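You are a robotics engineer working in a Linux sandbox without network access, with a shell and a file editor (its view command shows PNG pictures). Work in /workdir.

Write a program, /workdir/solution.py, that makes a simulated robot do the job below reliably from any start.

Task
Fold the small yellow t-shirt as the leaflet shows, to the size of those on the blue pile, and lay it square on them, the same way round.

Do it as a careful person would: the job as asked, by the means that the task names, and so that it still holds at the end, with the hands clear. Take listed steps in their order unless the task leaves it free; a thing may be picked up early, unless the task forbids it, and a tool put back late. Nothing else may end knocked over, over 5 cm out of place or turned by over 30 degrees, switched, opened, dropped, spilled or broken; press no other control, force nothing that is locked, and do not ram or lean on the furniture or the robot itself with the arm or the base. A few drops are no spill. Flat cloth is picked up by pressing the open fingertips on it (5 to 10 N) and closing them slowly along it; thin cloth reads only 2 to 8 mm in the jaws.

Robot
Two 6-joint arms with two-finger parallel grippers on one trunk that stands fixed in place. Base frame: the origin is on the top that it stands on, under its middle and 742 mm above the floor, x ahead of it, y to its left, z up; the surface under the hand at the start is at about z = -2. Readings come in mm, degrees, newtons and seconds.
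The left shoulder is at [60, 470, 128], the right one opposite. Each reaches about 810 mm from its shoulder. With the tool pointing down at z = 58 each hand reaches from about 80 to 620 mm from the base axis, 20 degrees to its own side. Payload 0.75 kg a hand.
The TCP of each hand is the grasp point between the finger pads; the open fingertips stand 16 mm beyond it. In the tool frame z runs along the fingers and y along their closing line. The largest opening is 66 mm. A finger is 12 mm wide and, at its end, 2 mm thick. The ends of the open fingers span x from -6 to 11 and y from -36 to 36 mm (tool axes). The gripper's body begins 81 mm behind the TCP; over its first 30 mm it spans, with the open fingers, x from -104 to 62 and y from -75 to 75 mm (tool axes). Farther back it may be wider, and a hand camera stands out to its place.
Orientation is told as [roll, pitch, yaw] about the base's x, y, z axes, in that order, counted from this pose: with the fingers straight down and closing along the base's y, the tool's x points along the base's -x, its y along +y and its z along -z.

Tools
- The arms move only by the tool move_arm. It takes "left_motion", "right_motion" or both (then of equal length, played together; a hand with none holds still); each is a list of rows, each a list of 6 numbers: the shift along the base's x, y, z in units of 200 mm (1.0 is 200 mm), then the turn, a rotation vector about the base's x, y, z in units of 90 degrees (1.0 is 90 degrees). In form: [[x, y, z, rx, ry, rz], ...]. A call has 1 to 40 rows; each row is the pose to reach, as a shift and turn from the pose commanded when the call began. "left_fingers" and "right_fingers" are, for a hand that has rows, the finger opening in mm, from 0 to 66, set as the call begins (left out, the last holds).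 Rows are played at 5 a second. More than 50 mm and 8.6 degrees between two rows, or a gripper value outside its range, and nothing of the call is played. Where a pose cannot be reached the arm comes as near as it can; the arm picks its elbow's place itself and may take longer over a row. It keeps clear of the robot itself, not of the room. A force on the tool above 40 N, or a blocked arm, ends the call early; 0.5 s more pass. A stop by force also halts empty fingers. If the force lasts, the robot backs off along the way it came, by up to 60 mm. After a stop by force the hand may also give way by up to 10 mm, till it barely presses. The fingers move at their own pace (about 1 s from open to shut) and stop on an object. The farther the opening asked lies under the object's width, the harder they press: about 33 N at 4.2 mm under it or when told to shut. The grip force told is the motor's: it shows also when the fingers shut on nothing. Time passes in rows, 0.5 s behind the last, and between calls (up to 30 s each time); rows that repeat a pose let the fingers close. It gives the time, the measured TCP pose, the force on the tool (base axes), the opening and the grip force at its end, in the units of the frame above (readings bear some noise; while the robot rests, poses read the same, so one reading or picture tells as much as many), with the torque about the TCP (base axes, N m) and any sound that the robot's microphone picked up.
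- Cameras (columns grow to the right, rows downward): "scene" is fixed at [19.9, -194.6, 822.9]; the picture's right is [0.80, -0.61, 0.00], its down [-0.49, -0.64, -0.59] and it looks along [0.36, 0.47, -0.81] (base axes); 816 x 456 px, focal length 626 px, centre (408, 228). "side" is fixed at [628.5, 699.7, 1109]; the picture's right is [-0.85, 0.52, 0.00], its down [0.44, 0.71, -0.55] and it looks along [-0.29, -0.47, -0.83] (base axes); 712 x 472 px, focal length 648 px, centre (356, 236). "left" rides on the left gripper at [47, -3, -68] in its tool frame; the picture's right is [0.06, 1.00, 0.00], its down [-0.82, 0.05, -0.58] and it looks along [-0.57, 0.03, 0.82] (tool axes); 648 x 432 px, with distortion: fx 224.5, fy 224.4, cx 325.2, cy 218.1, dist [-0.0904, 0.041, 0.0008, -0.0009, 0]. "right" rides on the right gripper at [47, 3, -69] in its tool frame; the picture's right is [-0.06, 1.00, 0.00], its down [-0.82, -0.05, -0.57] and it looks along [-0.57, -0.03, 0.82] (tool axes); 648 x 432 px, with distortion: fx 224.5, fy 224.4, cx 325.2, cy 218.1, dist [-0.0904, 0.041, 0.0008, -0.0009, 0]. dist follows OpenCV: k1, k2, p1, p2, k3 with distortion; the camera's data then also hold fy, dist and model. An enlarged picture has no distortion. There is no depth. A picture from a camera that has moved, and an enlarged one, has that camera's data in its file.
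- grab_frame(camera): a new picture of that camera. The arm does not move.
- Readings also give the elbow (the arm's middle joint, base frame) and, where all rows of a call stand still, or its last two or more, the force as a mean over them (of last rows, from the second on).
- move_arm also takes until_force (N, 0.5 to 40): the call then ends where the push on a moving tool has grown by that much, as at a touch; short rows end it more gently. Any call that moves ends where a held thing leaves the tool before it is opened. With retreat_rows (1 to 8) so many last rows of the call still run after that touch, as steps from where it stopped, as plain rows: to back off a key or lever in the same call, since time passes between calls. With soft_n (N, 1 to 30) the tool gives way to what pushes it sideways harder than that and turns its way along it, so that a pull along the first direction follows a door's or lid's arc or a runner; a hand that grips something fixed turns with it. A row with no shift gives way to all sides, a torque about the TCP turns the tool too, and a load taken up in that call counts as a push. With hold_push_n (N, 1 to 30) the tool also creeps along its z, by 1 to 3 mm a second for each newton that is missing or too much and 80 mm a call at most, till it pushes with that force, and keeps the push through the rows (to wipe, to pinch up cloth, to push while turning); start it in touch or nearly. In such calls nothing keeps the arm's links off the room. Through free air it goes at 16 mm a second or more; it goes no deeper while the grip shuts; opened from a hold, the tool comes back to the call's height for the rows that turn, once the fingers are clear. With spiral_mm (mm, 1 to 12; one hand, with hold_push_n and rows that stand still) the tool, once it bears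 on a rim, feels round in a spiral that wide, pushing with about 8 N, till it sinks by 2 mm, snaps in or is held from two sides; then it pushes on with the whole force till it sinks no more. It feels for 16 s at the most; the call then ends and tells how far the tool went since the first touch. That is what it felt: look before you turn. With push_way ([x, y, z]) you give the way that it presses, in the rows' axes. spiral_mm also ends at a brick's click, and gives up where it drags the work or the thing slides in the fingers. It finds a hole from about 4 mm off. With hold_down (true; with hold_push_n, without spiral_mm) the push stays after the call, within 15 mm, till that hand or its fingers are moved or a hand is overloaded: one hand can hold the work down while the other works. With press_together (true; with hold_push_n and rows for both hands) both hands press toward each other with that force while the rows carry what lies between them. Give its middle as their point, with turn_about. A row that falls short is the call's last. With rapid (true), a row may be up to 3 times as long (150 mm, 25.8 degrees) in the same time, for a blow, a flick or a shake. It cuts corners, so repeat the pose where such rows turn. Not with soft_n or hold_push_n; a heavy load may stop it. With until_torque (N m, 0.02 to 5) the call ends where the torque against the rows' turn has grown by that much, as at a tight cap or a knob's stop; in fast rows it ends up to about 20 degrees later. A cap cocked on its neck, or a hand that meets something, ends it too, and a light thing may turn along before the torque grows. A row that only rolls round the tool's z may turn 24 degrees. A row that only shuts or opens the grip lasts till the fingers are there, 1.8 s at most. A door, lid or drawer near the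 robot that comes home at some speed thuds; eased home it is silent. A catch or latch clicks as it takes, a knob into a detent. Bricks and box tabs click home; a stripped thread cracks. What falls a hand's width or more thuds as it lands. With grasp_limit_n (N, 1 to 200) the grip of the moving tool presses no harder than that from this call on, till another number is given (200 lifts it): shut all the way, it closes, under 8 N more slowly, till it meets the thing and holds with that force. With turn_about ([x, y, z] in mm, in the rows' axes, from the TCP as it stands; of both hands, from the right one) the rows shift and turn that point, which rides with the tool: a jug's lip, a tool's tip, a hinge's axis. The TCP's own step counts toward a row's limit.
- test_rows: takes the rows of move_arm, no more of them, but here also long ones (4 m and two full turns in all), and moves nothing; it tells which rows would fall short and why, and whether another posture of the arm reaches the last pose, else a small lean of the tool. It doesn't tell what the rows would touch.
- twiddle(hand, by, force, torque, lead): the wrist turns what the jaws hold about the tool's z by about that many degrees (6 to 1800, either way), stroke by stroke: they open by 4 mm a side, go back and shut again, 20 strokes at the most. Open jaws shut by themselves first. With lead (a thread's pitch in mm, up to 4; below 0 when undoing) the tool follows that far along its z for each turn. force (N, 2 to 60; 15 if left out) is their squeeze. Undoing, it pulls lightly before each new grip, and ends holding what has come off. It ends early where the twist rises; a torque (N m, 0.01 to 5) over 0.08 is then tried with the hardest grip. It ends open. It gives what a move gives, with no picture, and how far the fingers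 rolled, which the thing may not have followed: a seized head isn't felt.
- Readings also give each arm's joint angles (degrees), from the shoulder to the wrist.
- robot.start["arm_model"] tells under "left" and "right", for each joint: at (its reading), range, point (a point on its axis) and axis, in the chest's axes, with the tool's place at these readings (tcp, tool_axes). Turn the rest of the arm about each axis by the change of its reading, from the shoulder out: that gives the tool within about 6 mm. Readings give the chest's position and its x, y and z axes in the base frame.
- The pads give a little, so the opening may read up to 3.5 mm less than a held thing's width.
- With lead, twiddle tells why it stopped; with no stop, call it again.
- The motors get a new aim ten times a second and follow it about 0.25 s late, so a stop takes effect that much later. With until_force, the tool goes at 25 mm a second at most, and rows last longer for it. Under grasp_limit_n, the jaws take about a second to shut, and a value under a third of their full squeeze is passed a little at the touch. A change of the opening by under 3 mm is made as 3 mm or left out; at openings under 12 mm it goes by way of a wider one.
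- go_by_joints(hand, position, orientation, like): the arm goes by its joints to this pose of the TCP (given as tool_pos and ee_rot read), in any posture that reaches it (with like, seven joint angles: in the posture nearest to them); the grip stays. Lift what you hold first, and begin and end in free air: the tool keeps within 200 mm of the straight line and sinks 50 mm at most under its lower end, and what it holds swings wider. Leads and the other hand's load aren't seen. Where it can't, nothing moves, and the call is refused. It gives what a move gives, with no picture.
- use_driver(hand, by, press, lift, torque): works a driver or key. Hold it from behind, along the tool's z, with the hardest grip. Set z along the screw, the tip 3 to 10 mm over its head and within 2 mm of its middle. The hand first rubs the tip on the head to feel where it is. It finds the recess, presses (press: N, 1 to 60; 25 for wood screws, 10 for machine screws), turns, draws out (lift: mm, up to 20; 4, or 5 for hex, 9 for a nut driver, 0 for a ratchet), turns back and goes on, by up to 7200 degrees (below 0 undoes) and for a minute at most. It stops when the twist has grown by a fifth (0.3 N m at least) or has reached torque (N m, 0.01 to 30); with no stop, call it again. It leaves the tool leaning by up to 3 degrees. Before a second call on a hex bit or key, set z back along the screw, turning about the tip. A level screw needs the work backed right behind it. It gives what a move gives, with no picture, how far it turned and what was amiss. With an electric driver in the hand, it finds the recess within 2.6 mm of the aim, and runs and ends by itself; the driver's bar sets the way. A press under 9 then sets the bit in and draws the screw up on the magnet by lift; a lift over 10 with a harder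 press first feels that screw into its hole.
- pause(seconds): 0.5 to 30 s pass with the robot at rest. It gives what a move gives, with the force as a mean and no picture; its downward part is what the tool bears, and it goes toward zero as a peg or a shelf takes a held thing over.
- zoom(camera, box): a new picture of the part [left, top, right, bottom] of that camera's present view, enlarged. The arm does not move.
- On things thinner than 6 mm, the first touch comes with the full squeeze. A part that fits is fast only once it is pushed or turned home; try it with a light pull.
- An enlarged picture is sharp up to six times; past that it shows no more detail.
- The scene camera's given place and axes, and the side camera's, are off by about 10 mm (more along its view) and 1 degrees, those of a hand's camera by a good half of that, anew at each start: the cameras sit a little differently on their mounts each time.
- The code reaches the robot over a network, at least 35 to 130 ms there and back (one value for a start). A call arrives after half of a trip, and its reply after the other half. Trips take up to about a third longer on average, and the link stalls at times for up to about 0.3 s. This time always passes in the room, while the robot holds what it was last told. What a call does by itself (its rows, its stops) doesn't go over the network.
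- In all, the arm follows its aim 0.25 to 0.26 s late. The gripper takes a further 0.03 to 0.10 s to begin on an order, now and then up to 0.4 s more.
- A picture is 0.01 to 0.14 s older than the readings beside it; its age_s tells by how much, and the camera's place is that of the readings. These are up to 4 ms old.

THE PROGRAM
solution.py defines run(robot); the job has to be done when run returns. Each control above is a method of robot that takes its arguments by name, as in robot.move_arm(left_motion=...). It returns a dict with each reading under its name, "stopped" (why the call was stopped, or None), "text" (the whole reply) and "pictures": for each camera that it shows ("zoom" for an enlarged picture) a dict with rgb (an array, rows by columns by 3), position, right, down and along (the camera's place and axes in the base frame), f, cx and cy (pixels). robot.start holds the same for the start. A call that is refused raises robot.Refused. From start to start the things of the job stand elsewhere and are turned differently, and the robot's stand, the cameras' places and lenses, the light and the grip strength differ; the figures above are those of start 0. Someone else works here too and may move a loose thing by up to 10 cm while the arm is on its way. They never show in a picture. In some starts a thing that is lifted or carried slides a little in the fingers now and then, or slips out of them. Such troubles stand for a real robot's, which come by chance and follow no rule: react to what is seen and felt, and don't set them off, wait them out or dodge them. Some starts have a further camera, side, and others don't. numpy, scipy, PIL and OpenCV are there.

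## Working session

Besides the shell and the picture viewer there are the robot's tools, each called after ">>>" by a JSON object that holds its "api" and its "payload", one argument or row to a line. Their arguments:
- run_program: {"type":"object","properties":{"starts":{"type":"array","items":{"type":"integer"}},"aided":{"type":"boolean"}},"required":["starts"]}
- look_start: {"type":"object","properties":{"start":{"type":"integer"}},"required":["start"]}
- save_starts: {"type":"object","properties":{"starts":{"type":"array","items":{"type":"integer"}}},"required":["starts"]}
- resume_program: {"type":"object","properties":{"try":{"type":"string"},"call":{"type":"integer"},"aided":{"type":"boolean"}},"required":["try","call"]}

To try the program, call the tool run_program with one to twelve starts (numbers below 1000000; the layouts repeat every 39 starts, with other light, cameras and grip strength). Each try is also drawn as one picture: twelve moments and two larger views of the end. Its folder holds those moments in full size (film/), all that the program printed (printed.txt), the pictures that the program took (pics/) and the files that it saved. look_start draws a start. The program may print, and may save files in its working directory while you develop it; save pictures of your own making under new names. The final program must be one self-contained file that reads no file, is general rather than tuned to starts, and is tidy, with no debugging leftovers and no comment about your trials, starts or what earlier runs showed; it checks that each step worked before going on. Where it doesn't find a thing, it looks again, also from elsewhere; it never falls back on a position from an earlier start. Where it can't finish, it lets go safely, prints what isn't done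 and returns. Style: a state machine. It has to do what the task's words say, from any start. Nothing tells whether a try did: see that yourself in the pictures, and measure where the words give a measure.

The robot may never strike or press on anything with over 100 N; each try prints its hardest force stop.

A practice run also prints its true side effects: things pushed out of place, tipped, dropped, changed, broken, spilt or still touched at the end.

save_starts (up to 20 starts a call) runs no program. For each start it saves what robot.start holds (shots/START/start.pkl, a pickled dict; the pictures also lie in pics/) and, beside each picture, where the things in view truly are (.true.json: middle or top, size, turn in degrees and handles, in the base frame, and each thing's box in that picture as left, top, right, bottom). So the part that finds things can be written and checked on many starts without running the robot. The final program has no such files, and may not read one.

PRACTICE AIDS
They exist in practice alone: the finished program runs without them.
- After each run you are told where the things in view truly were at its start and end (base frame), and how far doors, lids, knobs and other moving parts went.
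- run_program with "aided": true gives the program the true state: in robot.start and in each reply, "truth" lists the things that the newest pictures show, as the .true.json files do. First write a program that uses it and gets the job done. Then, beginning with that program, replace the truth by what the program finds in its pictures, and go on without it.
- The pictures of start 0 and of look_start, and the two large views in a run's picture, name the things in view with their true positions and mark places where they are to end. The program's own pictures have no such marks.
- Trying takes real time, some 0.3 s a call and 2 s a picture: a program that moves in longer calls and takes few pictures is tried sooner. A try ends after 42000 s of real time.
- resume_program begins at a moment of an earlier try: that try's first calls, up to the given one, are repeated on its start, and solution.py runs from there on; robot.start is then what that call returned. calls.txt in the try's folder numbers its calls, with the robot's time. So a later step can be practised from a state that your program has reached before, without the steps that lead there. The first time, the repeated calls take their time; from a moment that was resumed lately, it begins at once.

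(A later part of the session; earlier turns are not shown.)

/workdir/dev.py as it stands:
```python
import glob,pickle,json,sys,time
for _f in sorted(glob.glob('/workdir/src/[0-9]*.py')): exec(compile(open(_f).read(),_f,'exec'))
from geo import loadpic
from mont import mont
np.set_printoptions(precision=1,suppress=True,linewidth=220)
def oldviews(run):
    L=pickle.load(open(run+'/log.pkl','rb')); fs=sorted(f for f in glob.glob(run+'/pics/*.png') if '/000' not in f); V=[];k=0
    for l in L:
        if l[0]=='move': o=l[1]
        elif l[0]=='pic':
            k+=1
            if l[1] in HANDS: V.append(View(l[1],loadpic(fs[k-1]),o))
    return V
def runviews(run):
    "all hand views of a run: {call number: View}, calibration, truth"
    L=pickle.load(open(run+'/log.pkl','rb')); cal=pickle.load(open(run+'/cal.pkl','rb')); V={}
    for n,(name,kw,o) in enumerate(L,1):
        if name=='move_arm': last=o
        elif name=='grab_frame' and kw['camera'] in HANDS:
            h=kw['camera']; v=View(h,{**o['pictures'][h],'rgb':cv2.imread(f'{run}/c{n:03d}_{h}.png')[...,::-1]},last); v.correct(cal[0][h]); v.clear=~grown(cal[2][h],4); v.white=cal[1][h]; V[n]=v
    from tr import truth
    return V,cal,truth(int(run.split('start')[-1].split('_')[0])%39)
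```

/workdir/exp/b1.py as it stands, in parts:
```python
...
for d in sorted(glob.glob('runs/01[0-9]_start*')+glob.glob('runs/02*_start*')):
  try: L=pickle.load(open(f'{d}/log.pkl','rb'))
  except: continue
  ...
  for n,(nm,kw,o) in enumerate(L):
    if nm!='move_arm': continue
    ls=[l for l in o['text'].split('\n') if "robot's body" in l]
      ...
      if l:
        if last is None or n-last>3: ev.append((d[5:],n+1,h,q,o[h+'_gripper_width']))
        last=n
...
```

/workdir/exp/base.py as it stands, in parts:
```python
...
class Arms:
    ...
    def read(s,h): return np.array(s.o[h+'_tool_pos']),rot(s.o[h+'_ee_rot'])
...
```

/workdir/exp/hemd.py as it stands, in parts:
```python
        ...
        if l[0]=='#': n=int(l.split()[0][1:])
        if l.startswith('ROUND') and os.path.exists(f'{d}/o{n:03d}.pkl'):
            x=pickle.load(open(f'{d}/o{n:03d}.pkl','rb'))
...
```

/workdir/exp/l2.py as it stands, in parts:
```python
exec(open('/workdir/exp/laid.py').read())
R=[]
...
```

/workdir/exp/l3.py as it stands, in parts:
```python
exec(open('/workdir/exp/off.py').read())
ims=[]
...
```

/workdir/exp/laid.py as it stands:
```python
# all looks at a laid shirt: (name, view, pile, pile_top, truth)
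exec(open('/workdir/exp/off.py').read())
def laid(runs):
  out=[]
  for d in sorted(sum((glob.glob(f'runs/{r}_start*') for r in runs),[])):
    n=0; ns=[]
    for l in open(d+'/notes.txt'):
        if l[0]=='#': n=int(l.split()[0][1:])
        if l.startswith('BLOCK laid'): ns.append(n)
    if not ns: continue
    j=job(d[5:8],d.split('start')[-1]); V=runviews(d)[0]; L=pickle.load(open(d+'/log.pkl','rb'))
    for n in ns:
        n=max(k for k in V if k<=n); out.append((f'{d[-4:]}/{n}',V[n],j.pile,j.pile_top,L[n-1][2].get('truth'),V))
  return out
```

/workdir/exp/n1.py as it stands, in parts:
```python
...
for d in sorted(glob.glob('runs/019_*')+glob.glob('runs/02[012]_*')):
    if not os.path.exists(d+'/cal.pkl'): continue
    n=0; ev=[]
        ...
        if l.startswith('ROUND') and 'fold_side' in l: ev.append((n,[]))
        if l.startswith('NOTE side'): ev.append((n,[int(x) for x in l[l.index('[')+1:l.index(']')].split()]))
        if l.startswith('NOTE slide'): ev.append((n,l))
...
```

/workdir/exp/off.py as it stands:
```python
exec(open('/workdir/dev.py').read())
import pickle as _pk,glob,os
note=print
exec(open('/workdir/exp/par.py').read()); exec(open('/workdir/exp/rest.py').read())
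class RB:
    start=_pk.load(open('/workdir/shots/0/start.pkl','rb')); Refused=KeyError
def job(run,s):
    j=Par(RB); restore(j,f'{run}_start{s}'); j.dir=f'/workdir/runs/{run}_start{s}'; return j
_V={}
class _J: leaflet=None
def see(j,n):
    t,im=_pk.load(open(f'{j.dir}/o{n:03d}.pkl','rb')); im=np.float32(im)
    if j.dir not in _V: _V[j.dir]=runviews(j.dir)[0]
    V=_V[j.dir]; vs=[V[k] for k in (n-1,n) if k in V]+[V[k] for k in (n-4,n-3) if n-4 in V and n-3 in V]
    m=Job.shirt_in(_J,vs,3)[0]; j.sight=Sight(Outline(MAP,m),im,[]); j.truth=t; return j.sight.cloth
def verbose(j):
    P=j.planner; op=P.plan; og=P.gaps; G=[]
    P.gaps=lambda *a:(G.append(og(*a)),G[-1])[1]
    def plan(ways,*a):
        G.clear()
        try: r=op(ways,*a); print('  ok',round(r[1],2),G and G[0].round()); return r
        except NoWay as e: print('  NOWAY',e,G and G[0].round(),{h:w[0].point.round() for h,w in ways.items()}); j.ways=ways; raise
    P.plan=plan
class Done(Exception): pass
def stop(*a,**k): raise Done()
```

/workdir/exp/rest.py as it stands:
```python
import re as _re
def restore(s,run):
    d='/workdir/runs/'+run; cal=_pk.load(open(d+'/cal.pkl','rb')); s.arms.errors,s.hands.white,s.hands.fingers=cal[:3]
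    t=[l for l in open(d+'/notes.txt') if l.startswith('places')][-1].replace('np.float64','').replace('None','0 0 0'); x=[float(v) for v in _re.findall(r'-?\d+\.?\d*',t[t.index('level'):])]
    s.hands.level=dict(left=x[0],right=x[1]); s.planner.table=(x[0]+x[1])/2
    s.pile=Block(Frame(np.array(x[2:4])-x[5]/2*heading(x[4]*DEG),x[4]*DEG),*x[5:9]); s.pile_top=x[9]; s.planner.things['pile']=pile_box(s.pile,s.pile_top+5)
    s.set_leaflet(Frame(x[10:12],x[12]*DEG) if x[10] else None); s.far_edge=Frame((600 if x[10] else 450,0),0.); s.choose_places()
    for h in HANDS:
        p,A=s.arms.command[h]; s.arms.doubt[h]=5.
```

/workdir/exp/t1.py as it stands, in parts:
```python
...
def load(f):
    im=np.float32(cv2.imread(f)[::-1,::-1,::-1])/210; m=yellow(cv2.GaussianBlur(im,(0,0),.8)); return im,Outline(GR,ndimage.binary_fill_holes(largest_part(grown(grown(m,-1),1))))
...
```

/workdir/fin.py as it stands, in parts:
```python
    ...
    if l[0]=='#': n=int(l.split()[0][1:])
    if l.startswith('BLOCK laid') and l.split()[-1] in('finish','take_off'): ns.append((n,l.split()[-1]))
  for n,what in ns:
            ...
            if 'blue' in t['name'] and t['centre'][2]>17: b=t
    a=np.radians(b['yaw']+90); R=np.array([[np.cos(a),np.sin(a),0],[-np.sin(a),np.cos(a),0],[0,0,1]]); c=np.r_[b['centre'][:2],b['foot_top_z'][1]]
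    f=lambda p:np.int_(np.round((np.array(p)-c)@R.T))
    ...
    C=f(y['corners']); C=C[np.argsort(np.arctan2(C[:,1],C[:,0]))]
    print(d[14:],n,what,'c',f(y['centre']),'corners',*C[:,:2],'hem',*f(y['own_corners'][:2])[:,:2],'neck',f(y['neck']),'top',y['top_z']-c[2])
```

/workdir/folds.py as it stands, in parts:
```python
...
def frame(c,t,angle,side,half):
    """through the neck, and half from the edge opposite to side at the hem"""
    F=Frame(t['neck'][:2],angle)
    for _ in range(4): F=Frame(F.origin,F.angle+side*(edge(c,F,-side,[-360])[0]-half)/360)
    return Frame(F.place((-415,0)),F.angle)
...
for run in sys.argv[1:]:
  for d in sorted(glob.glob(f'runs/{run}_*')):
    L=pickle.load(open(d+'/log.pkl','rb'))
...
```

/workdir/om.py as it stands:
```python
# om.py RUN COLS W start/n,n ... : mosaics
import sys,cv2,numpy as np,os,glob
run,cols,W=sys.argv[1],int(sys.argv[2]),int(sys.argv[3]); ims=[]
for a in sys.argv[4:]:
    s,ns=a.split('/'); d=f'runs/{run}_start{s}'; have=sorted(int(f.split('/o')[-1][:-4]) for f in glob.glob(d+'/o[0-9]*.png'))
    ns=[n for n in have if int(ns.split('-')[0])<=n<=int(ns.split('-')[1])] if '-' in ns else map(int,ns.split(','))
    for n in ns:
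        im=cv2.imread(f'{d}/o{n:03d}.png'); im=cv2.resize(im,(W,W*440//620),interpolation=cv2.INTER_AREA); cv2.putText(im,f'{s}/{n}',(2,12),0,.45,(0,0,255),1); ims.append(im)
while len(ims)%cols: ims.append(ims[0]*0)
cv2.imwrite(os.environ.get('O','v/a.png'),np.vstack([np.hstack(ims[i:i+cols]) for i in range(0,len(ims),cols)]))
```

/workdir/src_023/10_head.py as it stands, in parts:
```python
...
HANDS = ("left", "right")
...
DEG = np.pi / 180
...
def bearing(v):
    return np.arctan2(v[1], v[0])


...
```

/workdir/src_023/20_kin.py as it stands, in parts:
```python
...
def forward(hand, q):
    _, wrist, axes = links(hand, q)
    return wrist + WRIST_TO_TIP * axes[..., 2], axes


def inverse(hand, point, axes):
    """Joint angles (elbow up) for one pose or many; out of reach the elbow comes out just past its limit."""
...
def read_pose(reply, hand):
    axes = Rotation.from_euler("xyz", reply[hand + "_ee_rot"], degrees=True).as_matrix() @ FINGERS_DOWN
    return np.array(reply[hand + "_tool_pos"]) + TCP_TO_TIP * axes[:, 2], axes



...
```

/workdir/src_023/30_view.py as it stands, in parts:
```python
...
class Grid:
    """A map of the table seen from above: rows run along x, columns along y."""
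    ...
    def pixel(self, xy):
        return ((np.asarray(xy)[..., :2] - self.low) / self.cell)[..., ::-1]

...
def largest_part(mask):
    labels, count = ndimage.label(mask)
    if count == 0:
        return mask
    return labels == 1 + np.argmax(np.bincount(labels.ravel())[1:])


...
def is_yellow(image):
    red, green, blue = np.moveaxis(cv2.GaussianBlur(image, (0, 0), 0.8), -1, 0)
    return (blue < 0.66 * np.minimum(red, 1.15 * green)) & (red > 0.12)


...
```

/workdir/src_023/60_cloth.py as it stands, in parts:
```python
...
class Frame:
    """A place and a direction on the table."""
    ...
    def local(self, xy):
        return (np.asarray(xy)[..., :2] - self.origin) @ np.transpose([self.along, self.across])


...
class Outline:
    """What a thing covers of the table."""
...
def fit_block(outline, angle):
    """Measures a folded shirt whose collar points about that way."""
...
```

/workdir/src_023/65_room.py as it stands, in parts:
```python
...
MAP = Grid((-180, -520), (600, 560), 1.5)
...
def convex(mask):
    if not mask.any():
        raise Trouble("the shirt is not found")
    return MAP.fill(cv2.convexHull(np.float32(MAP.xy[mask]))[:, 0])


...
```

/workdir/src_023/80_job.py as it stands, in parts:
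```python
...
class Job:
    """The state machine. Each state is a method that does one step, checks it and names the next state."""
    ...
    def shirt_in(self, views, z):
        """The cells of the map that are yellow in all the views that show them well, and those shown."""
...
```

View /workdir/v/a.png

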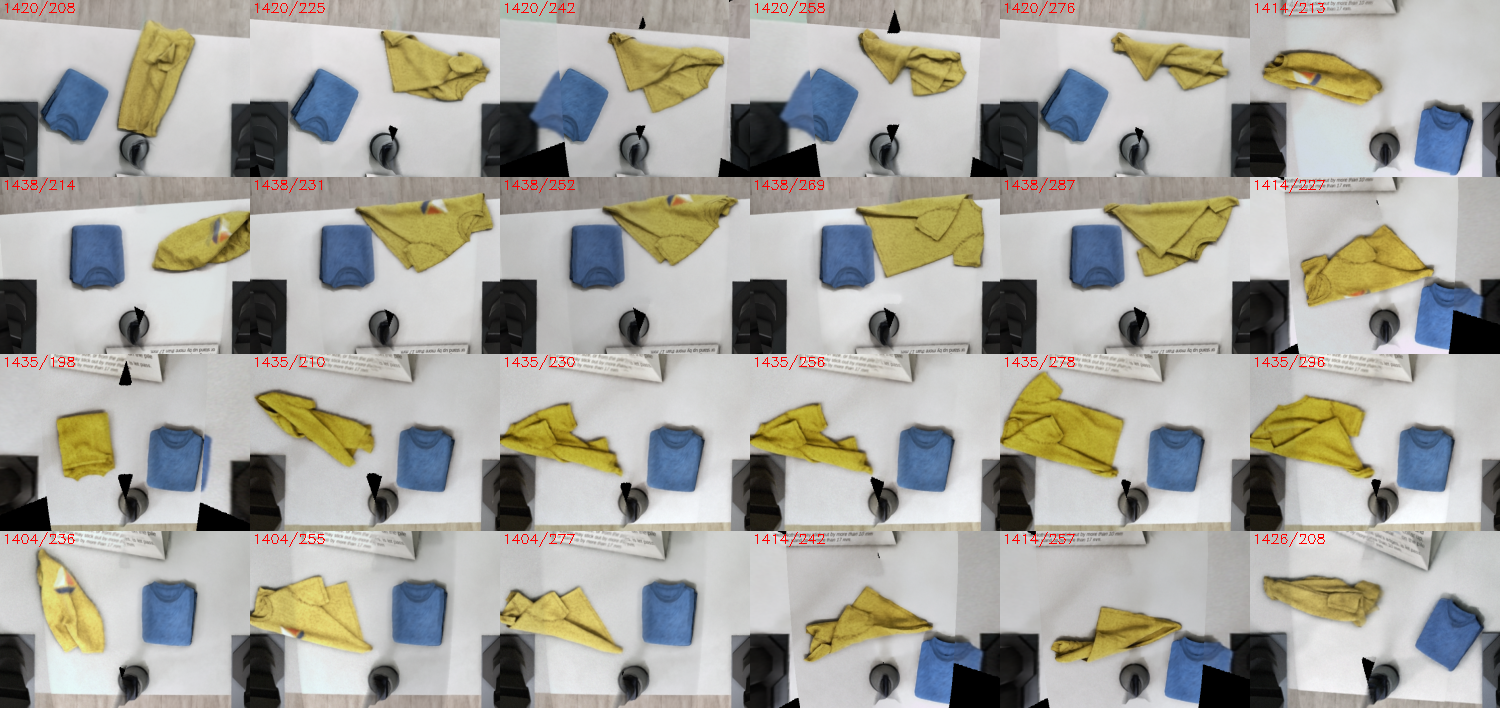

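```bash
cd /workdir && python3 folds.py 023 | cut -c1-200; for s in 1406 1414 1426 1430 1428 1438 1422 1404; do echo $s; grep -h -B1 "tools\|on pile" runs/023_start$s/notes.txt | grep -v "^--" | head -6 | sed 's/array//g; s/  */ /g; s/rows.*l:/l:/' | cut -c1-150 | tr '\n' ' '; echo; done
```

```text
1 1404/108 L( 31 154 j -2)>( 23  57 j -2 z17) w2.3 R(336 196 j -2)>(341  21 j -2 z15) w3.2 tip 204 corner 157> 47 slid -12  0 [ 96  96  98 102 107]
1 1406/136 L( 25 141 j  1)>( 24  52 j  1 z18) w2.9 R(329 212 j 31)>(343  23 j 31 z13) w4.6 tip 223 corner 139>  6 slid -17 -20 [66 63 68 71 74]
1 1413/ 97 L( 24 140 j  1)>( 22  58 j-13 z18) w3.5 R(326 238 j 31)>(342   0 j 31 z12) w4.9 tip 244 corner 153> 19 slid -8 -18 [75 75 74 70 68]
1 1414/109 L( 12 147 j  0)>(  7  55 j  1 z18) w2.8 R(323 187 j  0)>(335  37 j  0 z16) w3.1 tip 188 corner 145>  9 slid -17 -1 [ 79  88  95  99 103]
1 1420/117 L( 19 140 j  1)>( 18  54 j  2 z16) w2.6 R(323 231 j 32)>(340  13 j 31 z10) w3.2 tip 246 corner 149>  4 slid -19  6 [71 69 70 68 66]
1 1422/ 95 L( 16 138 j  1)>( 14  57 j  1 z17) w2.6 R(310 195 j  1)>(324  17 j  1 z16) w2.5 tip 201 corner 134> 28 slid -10 -3 [84 85 85 86 86]
1 1422/302 L( 12 111 j  0)>(  8  57 j  0 z17) w4.2 R(322 182 j  0)>(332  43 j  0 z15) w3.2 tip 163 corner 109> 35 slid -2 -9 [78 78 80 85 85]
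1 1426/111 L( 16 146 j  1)>( 14  59 j  0 z21) w2.2 R(321 187 j  1)>(334  30 j  1 z12) w4.5 tip 190 corner 153> 20 slid -15 -6 [78 81 83 86 92]
1 1428/126 L( 24 142 j  1)>( 21  60 j  1 z14) w2.3 R(329 179 j  0)>(341  40 j  0 z15) w3.5 tip 154 corner 134> 49 slid -13 -8 [86 89 86 87 91]
1 1430/105 L( 23 147 j  2)>( 22  56 j  2 z21) w2.5 R(336 192 j  1)>(353  22 j 16 z13) w3.1 tip 176 corner 146> 21 slid -14 -5 [81 82 82 85 88]
1 1435/120 L( 21 152 j -1)>( 13  62 j -1 z19) w2.6 R(270 198 j 13)>(275  22 j 13 z13) w2.6 tip 220 corner 138> 39 slid -7 -4 [99 97 92 95 97]
1 1438/ 95 L( 38 142 j -3)>( 29  65 j 11 z19) w2.4 R(347 183 j 11)>(348  28 j 11 z12) w4.0 tip 163 corner 144> 38 slid -13 -19 [76 75 72 68 63]
2 1404/134 L( 24 133 j -1)>( 17  49 j -1 z17) w3.5 R(318 163 j-61)>(326  65 j-62 z13) w3.0 tip 210 corner 142> 33 slid -12 -4 [ 71  73  72 130  71]
2 1406/162 L( 38 155 j-31)>( 33  83 j-30 z23) w2.8 R(316 222 j -1)>(322  18 j -1 z13) w3.5 tip 226 corner 153> 76 slid -9 -14 [ 85  90  94  97 101]
2 1413/129 L( 34 136 j-57)>( 35  59 j-72 z17) w2.9 R(304 196 j  2)>(320  37 j  3 z14) w2.3 tip 212 corner 127> 82 slid 11 -10 [ 78  81 100 103 119]
2 1414/130 L( 19 155 j -4)>(  9  62 j -3 z16) w2.2 R(311 233 j-64)>(306  25 j-64 z14) w3.9 tip 247 corner 162> 39 slid -16  4 [97 91 83 77 75]
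2 1420/147 L( 32 155 j-45)>( 27  67 j-30 z16) w2.9 R(311 217 j  0)>(319  20 j  0 z14) w3.5 tip 229 corner 166> 66 slid -5 24 [ 74  88  98 103 110]
2 1422/126 L( 14 144 j -2)>(  7  50 j -1 z15) w2.6 R(282 209 j-46)>(287  36 j-46 z16) w3.2 tip 199 corner 163> 18 slid -11 -3 [85 85 85 85 90]
2 1422/333 L( 26 149 j -2)>( 18  54 j -2 z17) w2.7 R(312 230 j-61)>(313  30 j-61 z16) w2.9 tip 240 corner 157> 25 slid -11 -2 [93 88 89 87 84]
2 1426/141 L( 24 146 j -2)>( 17  59 j -2 z15) w2.1 R(261 189 j-32)>(267  33 j-32 z 6) w3.0 tip 133 corner 143> 25 slid -16  0 [86 83 77 79 81]
2 1428/157 L( 25 153 j -1)>( 20  49 j -1 z14) w2.0 R(317 235 j-60)>(322  29 j-60 z17) w3.1 tip 250 corner 155> 27 slid -13  0 [89 87 85 84 84]
2 1430/134 L( 29 143 j -2)>( 22  61 j -2 z18) w2.5 R(312 238 j-60)>(315  17 j-60 z11) w4.5 tip 245 corner 142> 27 slid -18 28 [86 90 84 77 70]
2 1435/151 L( 17 127 j  0)>( 15  46 j  0 z17) w2.6 R(293 192 j-59)>(303  63 j-59 z 5) w4.3 tip 175 corner 152> 29 slid -7 -19 [84 86 85 85 90]
2 1438/127 L( 18 145 j-57)>( 19  61 j-72 z21) w3.7 R(302 233 j  2)>(321  22 j  2 z15) w2.6 tip 242 corner 160> 79 slid -4 -5 [ 67  94 102 109 117]
1406
#210 274.5s/1889 l:[354 260 190] F[-0.1 -0.2 1.5] w3.0/33   tools (([ 55, -6, -83]), ([-82, 12, -55])) (([ 55, 39, -73]), ([-82, 11, -55]))  on pile [([-24, -61, 163]), ([-26, 64, 156])] #213 279.7s/1981 l:[169 284 70] F[-1.1 2.3 -0.3] w3.0/33 r:[158 157 72] F[ 1.5 -5.1 -1. ] w3.5/33   tools (([ 2, 20, -97]), ([-98, 14, 0])) (([ 55, 38, -73]), ([-82, 11, -55]))  on pile [([160, -61, 37]), ([154, 63, 39])] 
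1414
#175 283.4s/1947 l:[ -78 -125 197] F[-0.3 -2.5 -0.3] w7.3/26 r:[ -97 -245 218] F[-0.4 1. 1.2] w3.4/32   tools (([-81, -24, -53]), ([ 58, -24, -77])) (([-95, 3, -28]), ([ 28, -4, -95]))  on pile [([-26, 65, 167]), ([-25, -56, 173])] #178 289.3s/2059 rows 1 r:[ 91 -289 75] F[ 0.1 -1.5 -1.1] w3.4/31   tools (([-55, -48, -68]), ([ 81, -14, -55])) (([-25, -19, -94]), ([ 95, 6, -27]))  on pile [([171, 66, 39]), ([174, -55, 37])] 
1426
#181 281.8s/2154 l:[ 86 -127 197] F[-1.8 4.4 -0.6] w4.2/33 r:[ 27 -233 194] F[1.4 0.4 0.5] w6.2/22   tools (([-71, -36, -59]), ([ 70, -42, -57])) (([-75, 20, -61]), ([ 54, -32, -77]))  on pile [([-25, 57, 170]), ([-25, -65, 157])] #184 288.0s/2276 rows 1 r:[ 182 -322 72] F[-2.4 -1.3 0.4] w6.2/23   tools (([-38, -83, -39]), ([ 90, -27, -31])) (([-58, 9, -80]), ([ 70, -42, -56]))  on pile [([169, 54, 40]), ([155, -65, 37])] 
1430
#185 284.6s/2282 rows 1 r:[ 30 -259 193] F[ 0.1 0.5 -0.8] w4.8/33   tools (([-49, -47, -73]), ([ 81, 3, -57])) (([-77, -4, -62]), ([ 62, 0, -77]))  on pile [([-25, 72, 154]), ([-25, -50, 172])] #188 289.8s/2392 rows 1 r:[ 228 -255 62] F[-1.9 -2.1 0.3] w4.8/33   tools (([-50, -47, -72]), ([ 81, 3, -58])) (([-57, -4, -81]), ([ 81, 1, -57]))  on pile [([155, 72, 37]), ([171, -49, 39])] 
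1428
#213 318.1s/2234 rows 1 r:[ -86 -223 208] F[0.1 1.1 0.5] w4.7/33   tools (([-81, -14, -56]), ([-58, 22, 78])) (([-96, 12, -23]), ([ 23, -2, -97]))  on pile [([-25, 66, 161]), ([-24, -55, 171])] #217 324.8s/2370 rows 1 r:[ 103 -252 71] F[0.1 0.1 1.8] w4.7/33   tools (([-56, -37, -73]), ([-81, 10, 57])) (([-59, -10, -80]), ([ 80, -11, -57]))  on pile [([163, 66, 38]), ([172, -53, 39])] 
1438
#182 257.3s/1858 l:[389 211 201] F[ 0.5 -1.1 0.6] w6.8/16   tools (([ 52, -31, -78]), ([-83, 0, -55])) (([ 50, 35, -78]), ([-83, -2, -54]))  on pile [([-25, -61, 167]), ([-24, 62, 149])] #185 262.7s/1977 l:[199 206 74] F[ 0. -0.8 2.6] w6.6/15 r:[207 91 79] F[-0.4 -3.6 -1.9] w6.6/26   tools (([ 9, -31, -94]), ([-96, -27, 0])) (([ 50, 34, -78]), ([-83, -3, -55]))  on pile [([164, -61, 39]), ([147, 62, 38])] 
1422
#180 248.0s/1755 rows 1 r:[ 19 -334 196] F[-0.1 0.2 0.8] w4.7/15   tools (([-44, -68, -57]), ([ 59, 25, -76])) (([-71, -33, -61]), ([ 50, 36, -78]))  on pile [([-24, 64, 162]), ([-24, -56, 168])] #183 253.5s/1875 l:[ 147 -152 68] F[-1.1 2.6 -0.8] w7.3/13   tools (([-28, -59, -75]), ([ 77, 32, -54])) (([-58, -7, -80]), ([ 76, 29, -57]))  on pile [([162, 63, 40]), ([169, -58, 39])] 
1404
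#202 304.1s/2393 rows 1 r:[ 112 -179 199] F[0.4 0.2 1.4] w5.1/33   tools (([-54, -31, -77]), ([ 82, -3, -56])) (([-50, 35, -78]), ([ 83, -4, -55]))  on pile [([-24, 64, 171]), ([-24, -59, 164])] #205 309.1s/2496 rows 1 r:[ 301 -193 73] F[-2. -0.6 0.7] w5.1/33   tools (([-52, -44, -72]), ([ 81, -3, -57])) (([-51, 34, -78]), ([ 82, -4, -56]))  on pile [([174, 63, 38]), ([163, -59, 39])] 
```

```bash
cd /workdir && python3 om.py 023 4 380 1406/187,204,217 1438/176 1426/158,175,188 1438/189 1414/149,167,182 1430/192
```

```text
(no output)
```

View /workdir/v/a.png

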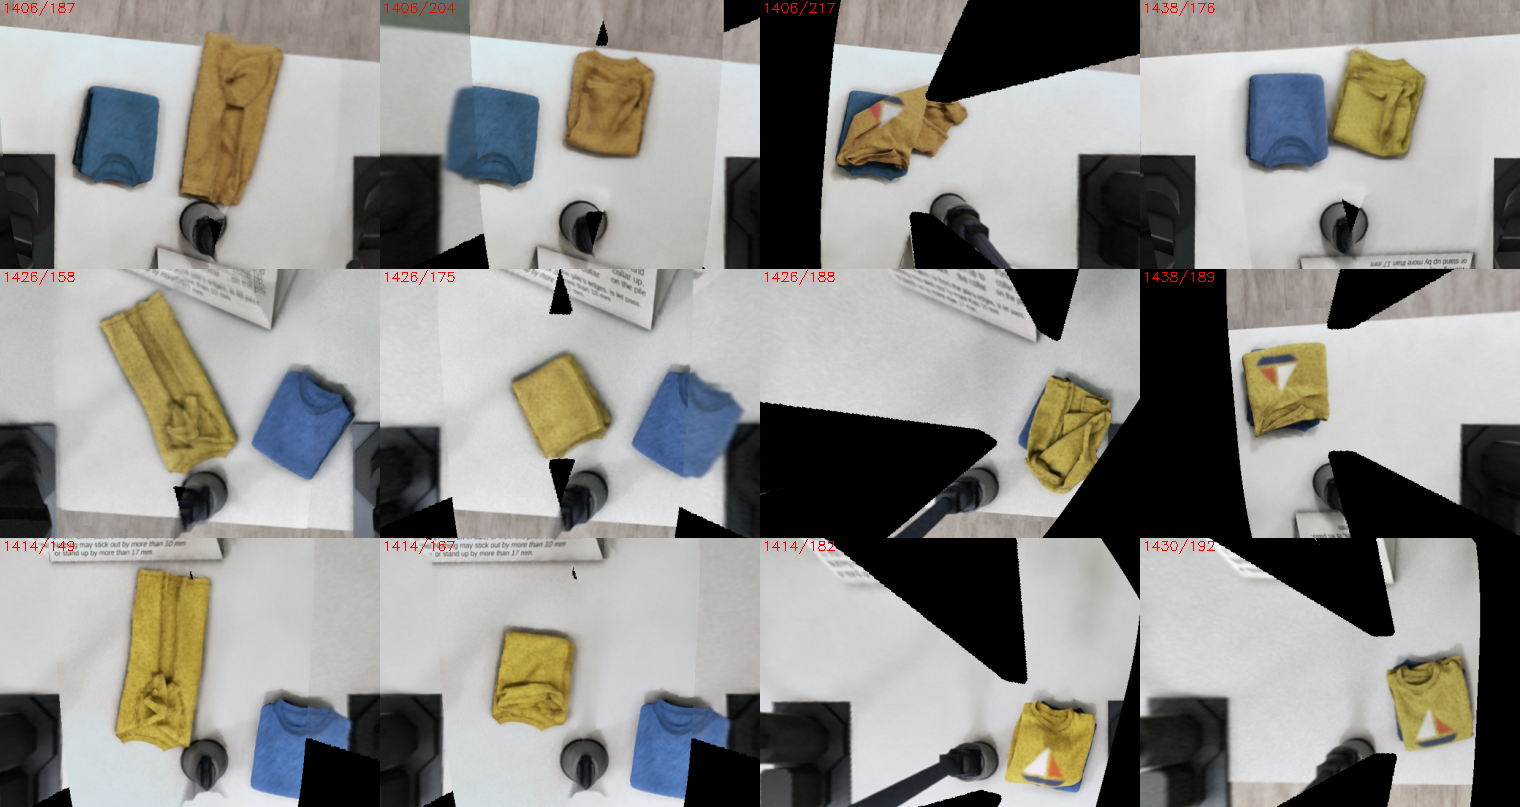

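```bash
cd /workdir && cat > hems.py <<'E'
# hems.py RUN..: hem folds and carry pinches against the truth
exec(open('/workdir/exp/off.py').read())
for run in sys.argv[1:]:
  for d in sorted(glob.glob(f'runs/{run}_*')):
    L=pickle.load(open(d+'/log.pkl','rb')); e=pickle.load(open(d+'/cal.pkl','rb'))[0]; n=0; ev=[]
    for l in open(d+'/notes.txt'):
        if l[0]=='#': n=int(l.split()[0][1:])
        if l.startswith('NOTE side'): a=n
        if l.startswith('BLOCK packet'): x=[float(v) for v in _re.findall(r'-?\d+\.?\d*',l)]; ev.append([a,n,x,n])
        if l.startswith('BLOCK laid') and ev[-1][3]==ev[-1][1]: ev[-1][3]=n
    Y=lambda n:[t for o in L[:n] for t in o[2].get('truth') or [] if 'yellow' in t['name']][-1]
    pose=lambda o:[forward(h,inverse(h,*read_pose(o,h))+e[h][:6]) for h in HANDS]
    def shut(a,b): return [k for k in range(a,b) if L[k][0]=='move_arm' and all(L[k][2][h+'_gripper_width']<14 for h in HANDS)]
    for a,b,x,c in ev:
        t0,t1=Y(a),Y(b); K=shut(a,b); P0,P1=pose(L[K[0]][2]),pose(L[K[-1]][2]); P2=pose(L[K[-1]+2][2])
        F=Frame(t0['neck'][:2],bearing(np.array(t0['neck'][:2])-(P0[0][0]+P0[1][0])[:2]/2)); G=Frame(t1['neck'][:2],x[2]*DEG)
        s='%s/%d hem0 %s grip %s land %s z%s lean%s leave %s hem1 %s z%s fold %d L %d'%(d[-4:],b,np.int_(F.local(t0['own_corners'][:2])[:,0]),np.int_([F.local(p)[0] for p,A in P0]),np.int_([F.local(p)[0] for p,A in P1]),np.int_([p[2]-q[0][2] for (p,A),q in zip(P1,P0)]),np.int_([np.arctan2(A[:2,2]@F.along,-A[2,2])/DEG for p,A in P1]),np.int_([F.local(p)[0] for p,A in P2]),np.int_(G.local(t1['own_corners'][:2])[:,0]),np.int_(np.array(t1['own_corners'])[:2,2]-t1['neck'][2]),G.local(x[:2])[0],x[3])
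        K=shut(b,c)
        if K: s+=' | carry %s %s w%s>%s'%(*[np.int_(G.local(p)) for p,A in pose(L[K[0]][2])],*[np.array([L[k][2][h+'_gripper_width'] for h in HANDS]) for k in (K[0],K[-1])])
        print(_re.sub(r'\[ +','[',_re.sub(' +',' ',s)))
E
python3 hems.py 022 023
```

```text
1366/206 hem0 [-411 -414] grip [-413 -426] land [-108 -121] z[53 59] lean[16 33] leave [-170 -175] hem1 [7 16] z[-2 1] fold -136 L 227
1367/171 hem0 [-401 -379] grip [-386 -390] land [-349 -342] z[54 53] lean[1 16] leave [-410 -368] hem1 [178 136] z[-38 -38] fold 97 L 237
1369/185 hem0 [-423 -411] grip [-421 -415] land [-128 -143] z[71 69] lean[30 34] leave [-180 -192] hem1 [32 -3] z[2 -1] fold -116 L 227
1370/219 hem0 [-398 -410] grip [-396 -411] land [-66 -57] z[30 23] lean[-10 -1] leave [-19 -47] hem1 [-37 -14] z[3 7] fold -216 L 223
1371/163 hem0 [-418 -403] grip [-410 -406] land [-267 -260] z[54 54] lean[14 29] leave [-327 -311] hem1 [-20 12] z[8 0] fold 11 L 227
1372/195 hem0 [-422 -411] grip [-411 -415] land [-98 -118] z[70 76] lean[30 33] leave [-150 -168] hem1 [-22 -33] z[8 5] fold -180 L 220
1376/201 hem0 [-421 -416] grip [-410 -423] land [-151 -137] z[74 79] lean[31 33] leave [-201 -190] hem1 [-23 -11] z[5 4] fold -109 L 219
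1377/241 hem0 [-420 -410] grip [-415 -410] land [-232 -238] z[54 53] lean[15 34] leave [-291 -287] hem1 [-15 4] z[2 4] fold -47 L 228
1385/205 hem0 [-393 -412] grip [-387 -403] land [-215 -219] z[69 74] lean[18 35] leave [-271 -268] hem1 [-5 2] z[1 -2] fold 22 L 223
1388/202 hem0 [-405 -412] grip [-418 -423] land [-132 -113] z[72 74] lean[27 35] leave [-188 -160] hem1 [-20 17] z[15 4] fold -104 L 227
1395/199 hem0 [-409 -424] grip [-416 -419] land [-68 -67] z[29 21] lean[0 0] leave [-16 -48] hem1 [-8 -15] z[14 3] fold -217 L 218
1404/195 hem0 [-416 -404] grip [-408 -410] land [-62 -74] z[28 26] lean[-51 10] leave [-24 -74] hem1 [-24 -28] z[4 4] fold -217 L 223 | carry [-14 -46] [-26 74] w[6.7 6.7]>[5.8 5.1]
1406/204 hem0 [-401 -391] grip [-386 -388] land [-60 -63] z[26 20] lean[-17 -33] leave [-9 -18] hem1 [-45 -82] z[20 7] fold -232 L 243 | carry [-33 51] [-39 -78] w[3.1 4.2]>[3. 3.5]
1414/167 hem0 [-414 -411] grip [-412 -414] land [-68 -76] z[29 27] lean[-11 -1] leave [-20 -65] hem1 [-25 -34] z[9 16] fold -225 L 228 | carry [-23 -45] [-28 73] w[8.4 4.5]>[7.3 3.4]
1422/172 hem0 [-405 -402] grip [-410 -413] land [-66 -63] z[29 26] lean[-17 23] leave [-22 -53] hem1 [-25 -18] z[0 5] fold -218 L 226 | carry [-26 -59] [-22 60] w[8.6 5.1]>[7.3 4.7]
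1422/380 hem0 [-402 -418] grip [-403 -409] land [-76 -67] z[29 28] lean[-17 23] leave [-31 -58] hem1 [-28 -11] z[14 11] fold -217 L 223 | carry [-23 -61] [-20 57] w[9.4 4.4]>[8.1 4. ]
1426/175 hem0 [-413 -413] grip [-408 -418] land [-70 -71] z[27 15] lean[-10 -25] leave [-51 -34] hem1 [-6 -8] z[3 3] fold -214 L 219 | carry [-15 -59] [-28 65] w[4.5 7.4]>[4.2 6.2]
1428/204 hem0 [-415 -410] grip [-409 -411] land [-68 -69] z[27 24] lean[0 -17] leave [-18 -58] hem1 [-29 -42] z[17 21] fold -224 L 230 | carry [-25 -52] [-22 70] w[7.4 5.1]>[6.6 4.7]
1430/178 hem0 [-403 -400] grip [-398 -398] land [-53 -55] z[28 25] lean[-7 12] leave [-3 -11] hem1 [-10 -14] z[18 18] fold -207 L 222 | carry [-21 -52] [-14 70] w[7.3 5.3]>[6.7 4.8]
1435/195 hem0 [-400 -403] grip [-407 -406] land [-61 -53] z[30 17] lean[-36 16] leave [-20 -32] hem1 [-36 -28] z[18 13] fold -227 L 233
1438/176 hem0 [-404 -408] grip [-396 -403] land [-74 -77] z[23 20] lean[-3 -50] leave [-24 -36] hem1 [-47 -40] z[16 18] fold -233 L 234 | carry [-29 39] [-46 -80] w[7.9 7.3]>[6.6 6.6]
```

```bash
cd /workdir && cat > exp/l4.py <<'E'
exec(open('/workdir/exp/laid.py').read())
last={}
for name,view,pile,top,T,V in laid(sys.argv[1:]):
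    z=top+20
    try: b=fit_block(Outline(MAP,convex(Job.shirt_in(_J,[view],z)[0])),pile.frame.angle)
    except Trouble: continue
    if b.length>240: continue
    y=[t for t in T if 'yellow' in t['name']][0]; bl=max([t for t in T if 'blue' in t['name']],key=lambda t:t['centre'][2])
    m=is_yellow(np.float32((view.rgb+4.)/(view.white+4)))&view.clear; ys,xs=np.nonzero(largest_part(m))
    C=np.c_[b.frame.local(y['corners']),np.array(y['corners'])[:,2]-z]
    last[name[:4]]=(name,np.int_(b[1:3]),'pile',np.int_(pile[1:3]),'top err',int(top-bl['foot_top_z'][1]),'corners',*np.int_(C[np.lexsort((C[:,1],C[:,0]>100))]),'neck',np.int_(b.frame.local(y['neck'])),'hem',np.int_(b.frame.local(y['own_corners'][:2])[:,0]),'box',np.array(y['box'])-[xs.min(),ys.min(),xs.max()+1,ys.max()+1])
for r in last.values(): print(_re.sub(r'\[ +','[',_re.sub(' +',' ',' '.join(map(str,r)))))
print(bl); print(y)
E
python3 exp/l4.py 022 023
```

```text
Traceback (most recent call last):
  File "/workdir/exp/l4.py", line 11, in <module>
    last[name[:4]]=(name,np.int_(b[1:3]),'pile',np.int_(pile[1:3]),'top err',int(top-bl['foot_top_z'][1]),'corners',*np.int_(C[np.lexsort((C[:,1],C[:,0]>100))]),'neck',np.int_(b.frame.local(y['neck'])),'hem',np.int_(b.frame.local(y['own_corners'][:2])[:,0]),'box',np.array(y['box'])-[xs.min(),ys.min(),xs.max()+1,ys.max()+1])
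                                                                                                                                                                                                                                                                                 ~^^^^^^^
KeyError: 'box'
```

```bash
cd /workdir && sed -i "s/,'box',np.array(y\['box'\])-\[xs.min(),ys.min(),xs.max()+1,ys.max()+1\])/)/" exp/l4.py; python3 exp/l4.py 022 023
```

```text
1366/252 [210 189] pile [216 176] top err -5 corners [-3 -75 1] [-3 84 -3] [191 -84 -4] [179 96 -7] neck [194 0] hem [191 178]
1369/210 [211 184] pile [217 178] top err -8 corners [1 -71 15] [1 79 2] [193 -96 -1] [182 102 -8] neck [189 7] hem [176 189]
1371/200 [213 184] pile [217 178] top err -6 corners [-4 -80 0] [0 86 -4] [197 -89 -3] [192 98 -10] neck [190 2] hem [206 185]
1372/230 [206 172] pile [215 177] top err -7 corners [10 -74 -2] [-3 68 -6] [212 -86 -5] [200 95 -10] neck [185 32] hem [203 204]
1376/239 [220 186] pile [215 175] top err -11 corners [-6 -70 2] [1 81 3] [209 -79 0] [220 88 -6] neck [182 13] hem [210 203]
1377/278 [216 170] pile [215 175] top err -8 corners [-1 -69 0] [13 82 10] [202 -76 -6] [196 98 0] neck [198 8] hem [210 194]
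1385/217 [213 183] pile [216 176] top err -8 corners [8 -90 1] [17 92 -5] [197 -82 5] [192 91 0] neck [198 -1] hem [212 194]
1388/245 [218 189] pile [217 177] top err -5 corners [2 -83 2] [-2 84 -8] [211 -77 1] [206 91 -12] neck [191 -4] hem [192 177]
1404/218 [211 186] pile [217 178] top err -4 corners [5 -81 -5] [4 85 -4] [202 -89 -4] [210 85 -11] neck [205 22] hem [199 197]
1414/195 [206 187] pile [216 177] top err -5 corners [32 -91 4] [-13 77 5] [204 -76 -9] [176 89 -5] neck [181 26] hem [178 62]
1422/406 [213 196] pile [215 176] top err -6 corners [10 -93 -4] [0 97 -4] [203 -86 -1] [187 100 6] neck [188 6] hem [186 190]
1428/248 [213 184] pile [217 178] top err -8 corners [5 -77 5] [4 81 6] [205 -88 -8] [198 94 0] neck [205 18] hem [200 192]
1430/218 [208 180] pile [214 174] top err -6 corners [9 -82 3] [0 78 -4] [205 -94 -2] [204 97 -6] neck [192 9] hem [212 198]
1438/196 [225 196] pile [215 176] top err -4 corners [16 -104 -2] [6 91 5] [217 -90 -8] [197 85 1] neck [211 -21] hem [187 194]
{'name': 'folded blue t-shirt', 'centre': [255.0, 143.0, 31.0], 'size': [189.0, 229.0, 21.0], 'yaw': 92.0, 'tilt': 0, 'foot_top_z': [21.0, 41.0]}
{'name': 'small yellow t-shirt', 'centre': [262.0, 147.0, 55.0], 'corners': [[137.0, 215.0, 48.0], [177.0, 43.0, 58.0], [367.0, 58.0, 62.0], [335.0, 252.0, 54.0]], 'top_z': 78.0, 'own_corners': [[186.0, 48.0, 48.0], [166.0, 162.0, 53.0], [240.0, 190.0, 62.0], [244.0, 157.0, 58.0]], 'lies_open': 0.28, 'neck': [151.0, 147.0, 43.0]}
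```

```bash
cd /workdir && cat > ov.py <<'E'
# ov.py RUN COLS start/n,n.. : mosaics with true points (red: now, green: previous look) and grips since the previous look
exec(open('/workdir/exp/off.py').read())
run,cols=sys.argv[1],int(sys.argv[2]); ims=[]; W=int(os.environ.get('W',380))
for a in sys.argv[3:]:
    s,ns=a.split('/'); d=f'runs/{run}_start{s}'; L=pickle.load(open(d+'/log.pkl','rb')); e=pickle.load(open(d+'/cal.pkl','rb'))[0]; have=sorted(int(f.split('/o')[-1][:-4]) for f in glob.glob(d+'/o[0-9]*.pkl')); c=None
    for n in map(int,ns.split(',')):
        t,im=pickle.load(open(f'{d}/o{n:03d}.pkl','rb')); c=np.array(t['centre'][:2]) if c is None else c
        G=Grid(c-280,c+280,560/W); x=np.uint8(np.clip(cv2.remap(np.float32(im),np.float32(MAP.pixel(G.xy)),None,cv2.INTER_CUBIC)*220,0,255))[:W,:W,::-1].copy(); px=lambda p:tuple(map(int,G.pixel(p)))
        for p in [*t['own_corners'],t['neck']]: cv2.circle(x,px(p),3,(0,0,255),-1)
        nx=min([k for k in have if k>n]+[len(L)])
        P=[[forward(h,inverse(h,*read_pose(o,h))+e[h][:6])[0] for h in HANDS] for nm,kw,o in L[n:nx] if nm=='move_arm' and all(o[h+'_gripper_width']<12 for h in HANDS)]
        if P:
            for k in (0,1): cv2.arrowedLine(x,px(P[0][k]),px(P[-1][k]),(255,0,0),1,tipLength=.05)
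        x=x[::-1,::-1].copy(); cv2.putText(x,f'{s}/{n}',(2,12),0,.45,(0,0,255),1); ims.append(x)
while len(ims)%cols: ims.append(ims[0]*0)
cv2.imwrite('v/a.png',np.vstack([np.hstack(ims[i:i+cols]) for i in range(0,len(ims),cols)]))
E
python3 ov.py 023 4 1413/97,115,129,148 1420/117,134,147,166 1404/108,124,134,149
```

```text
(no output)
```

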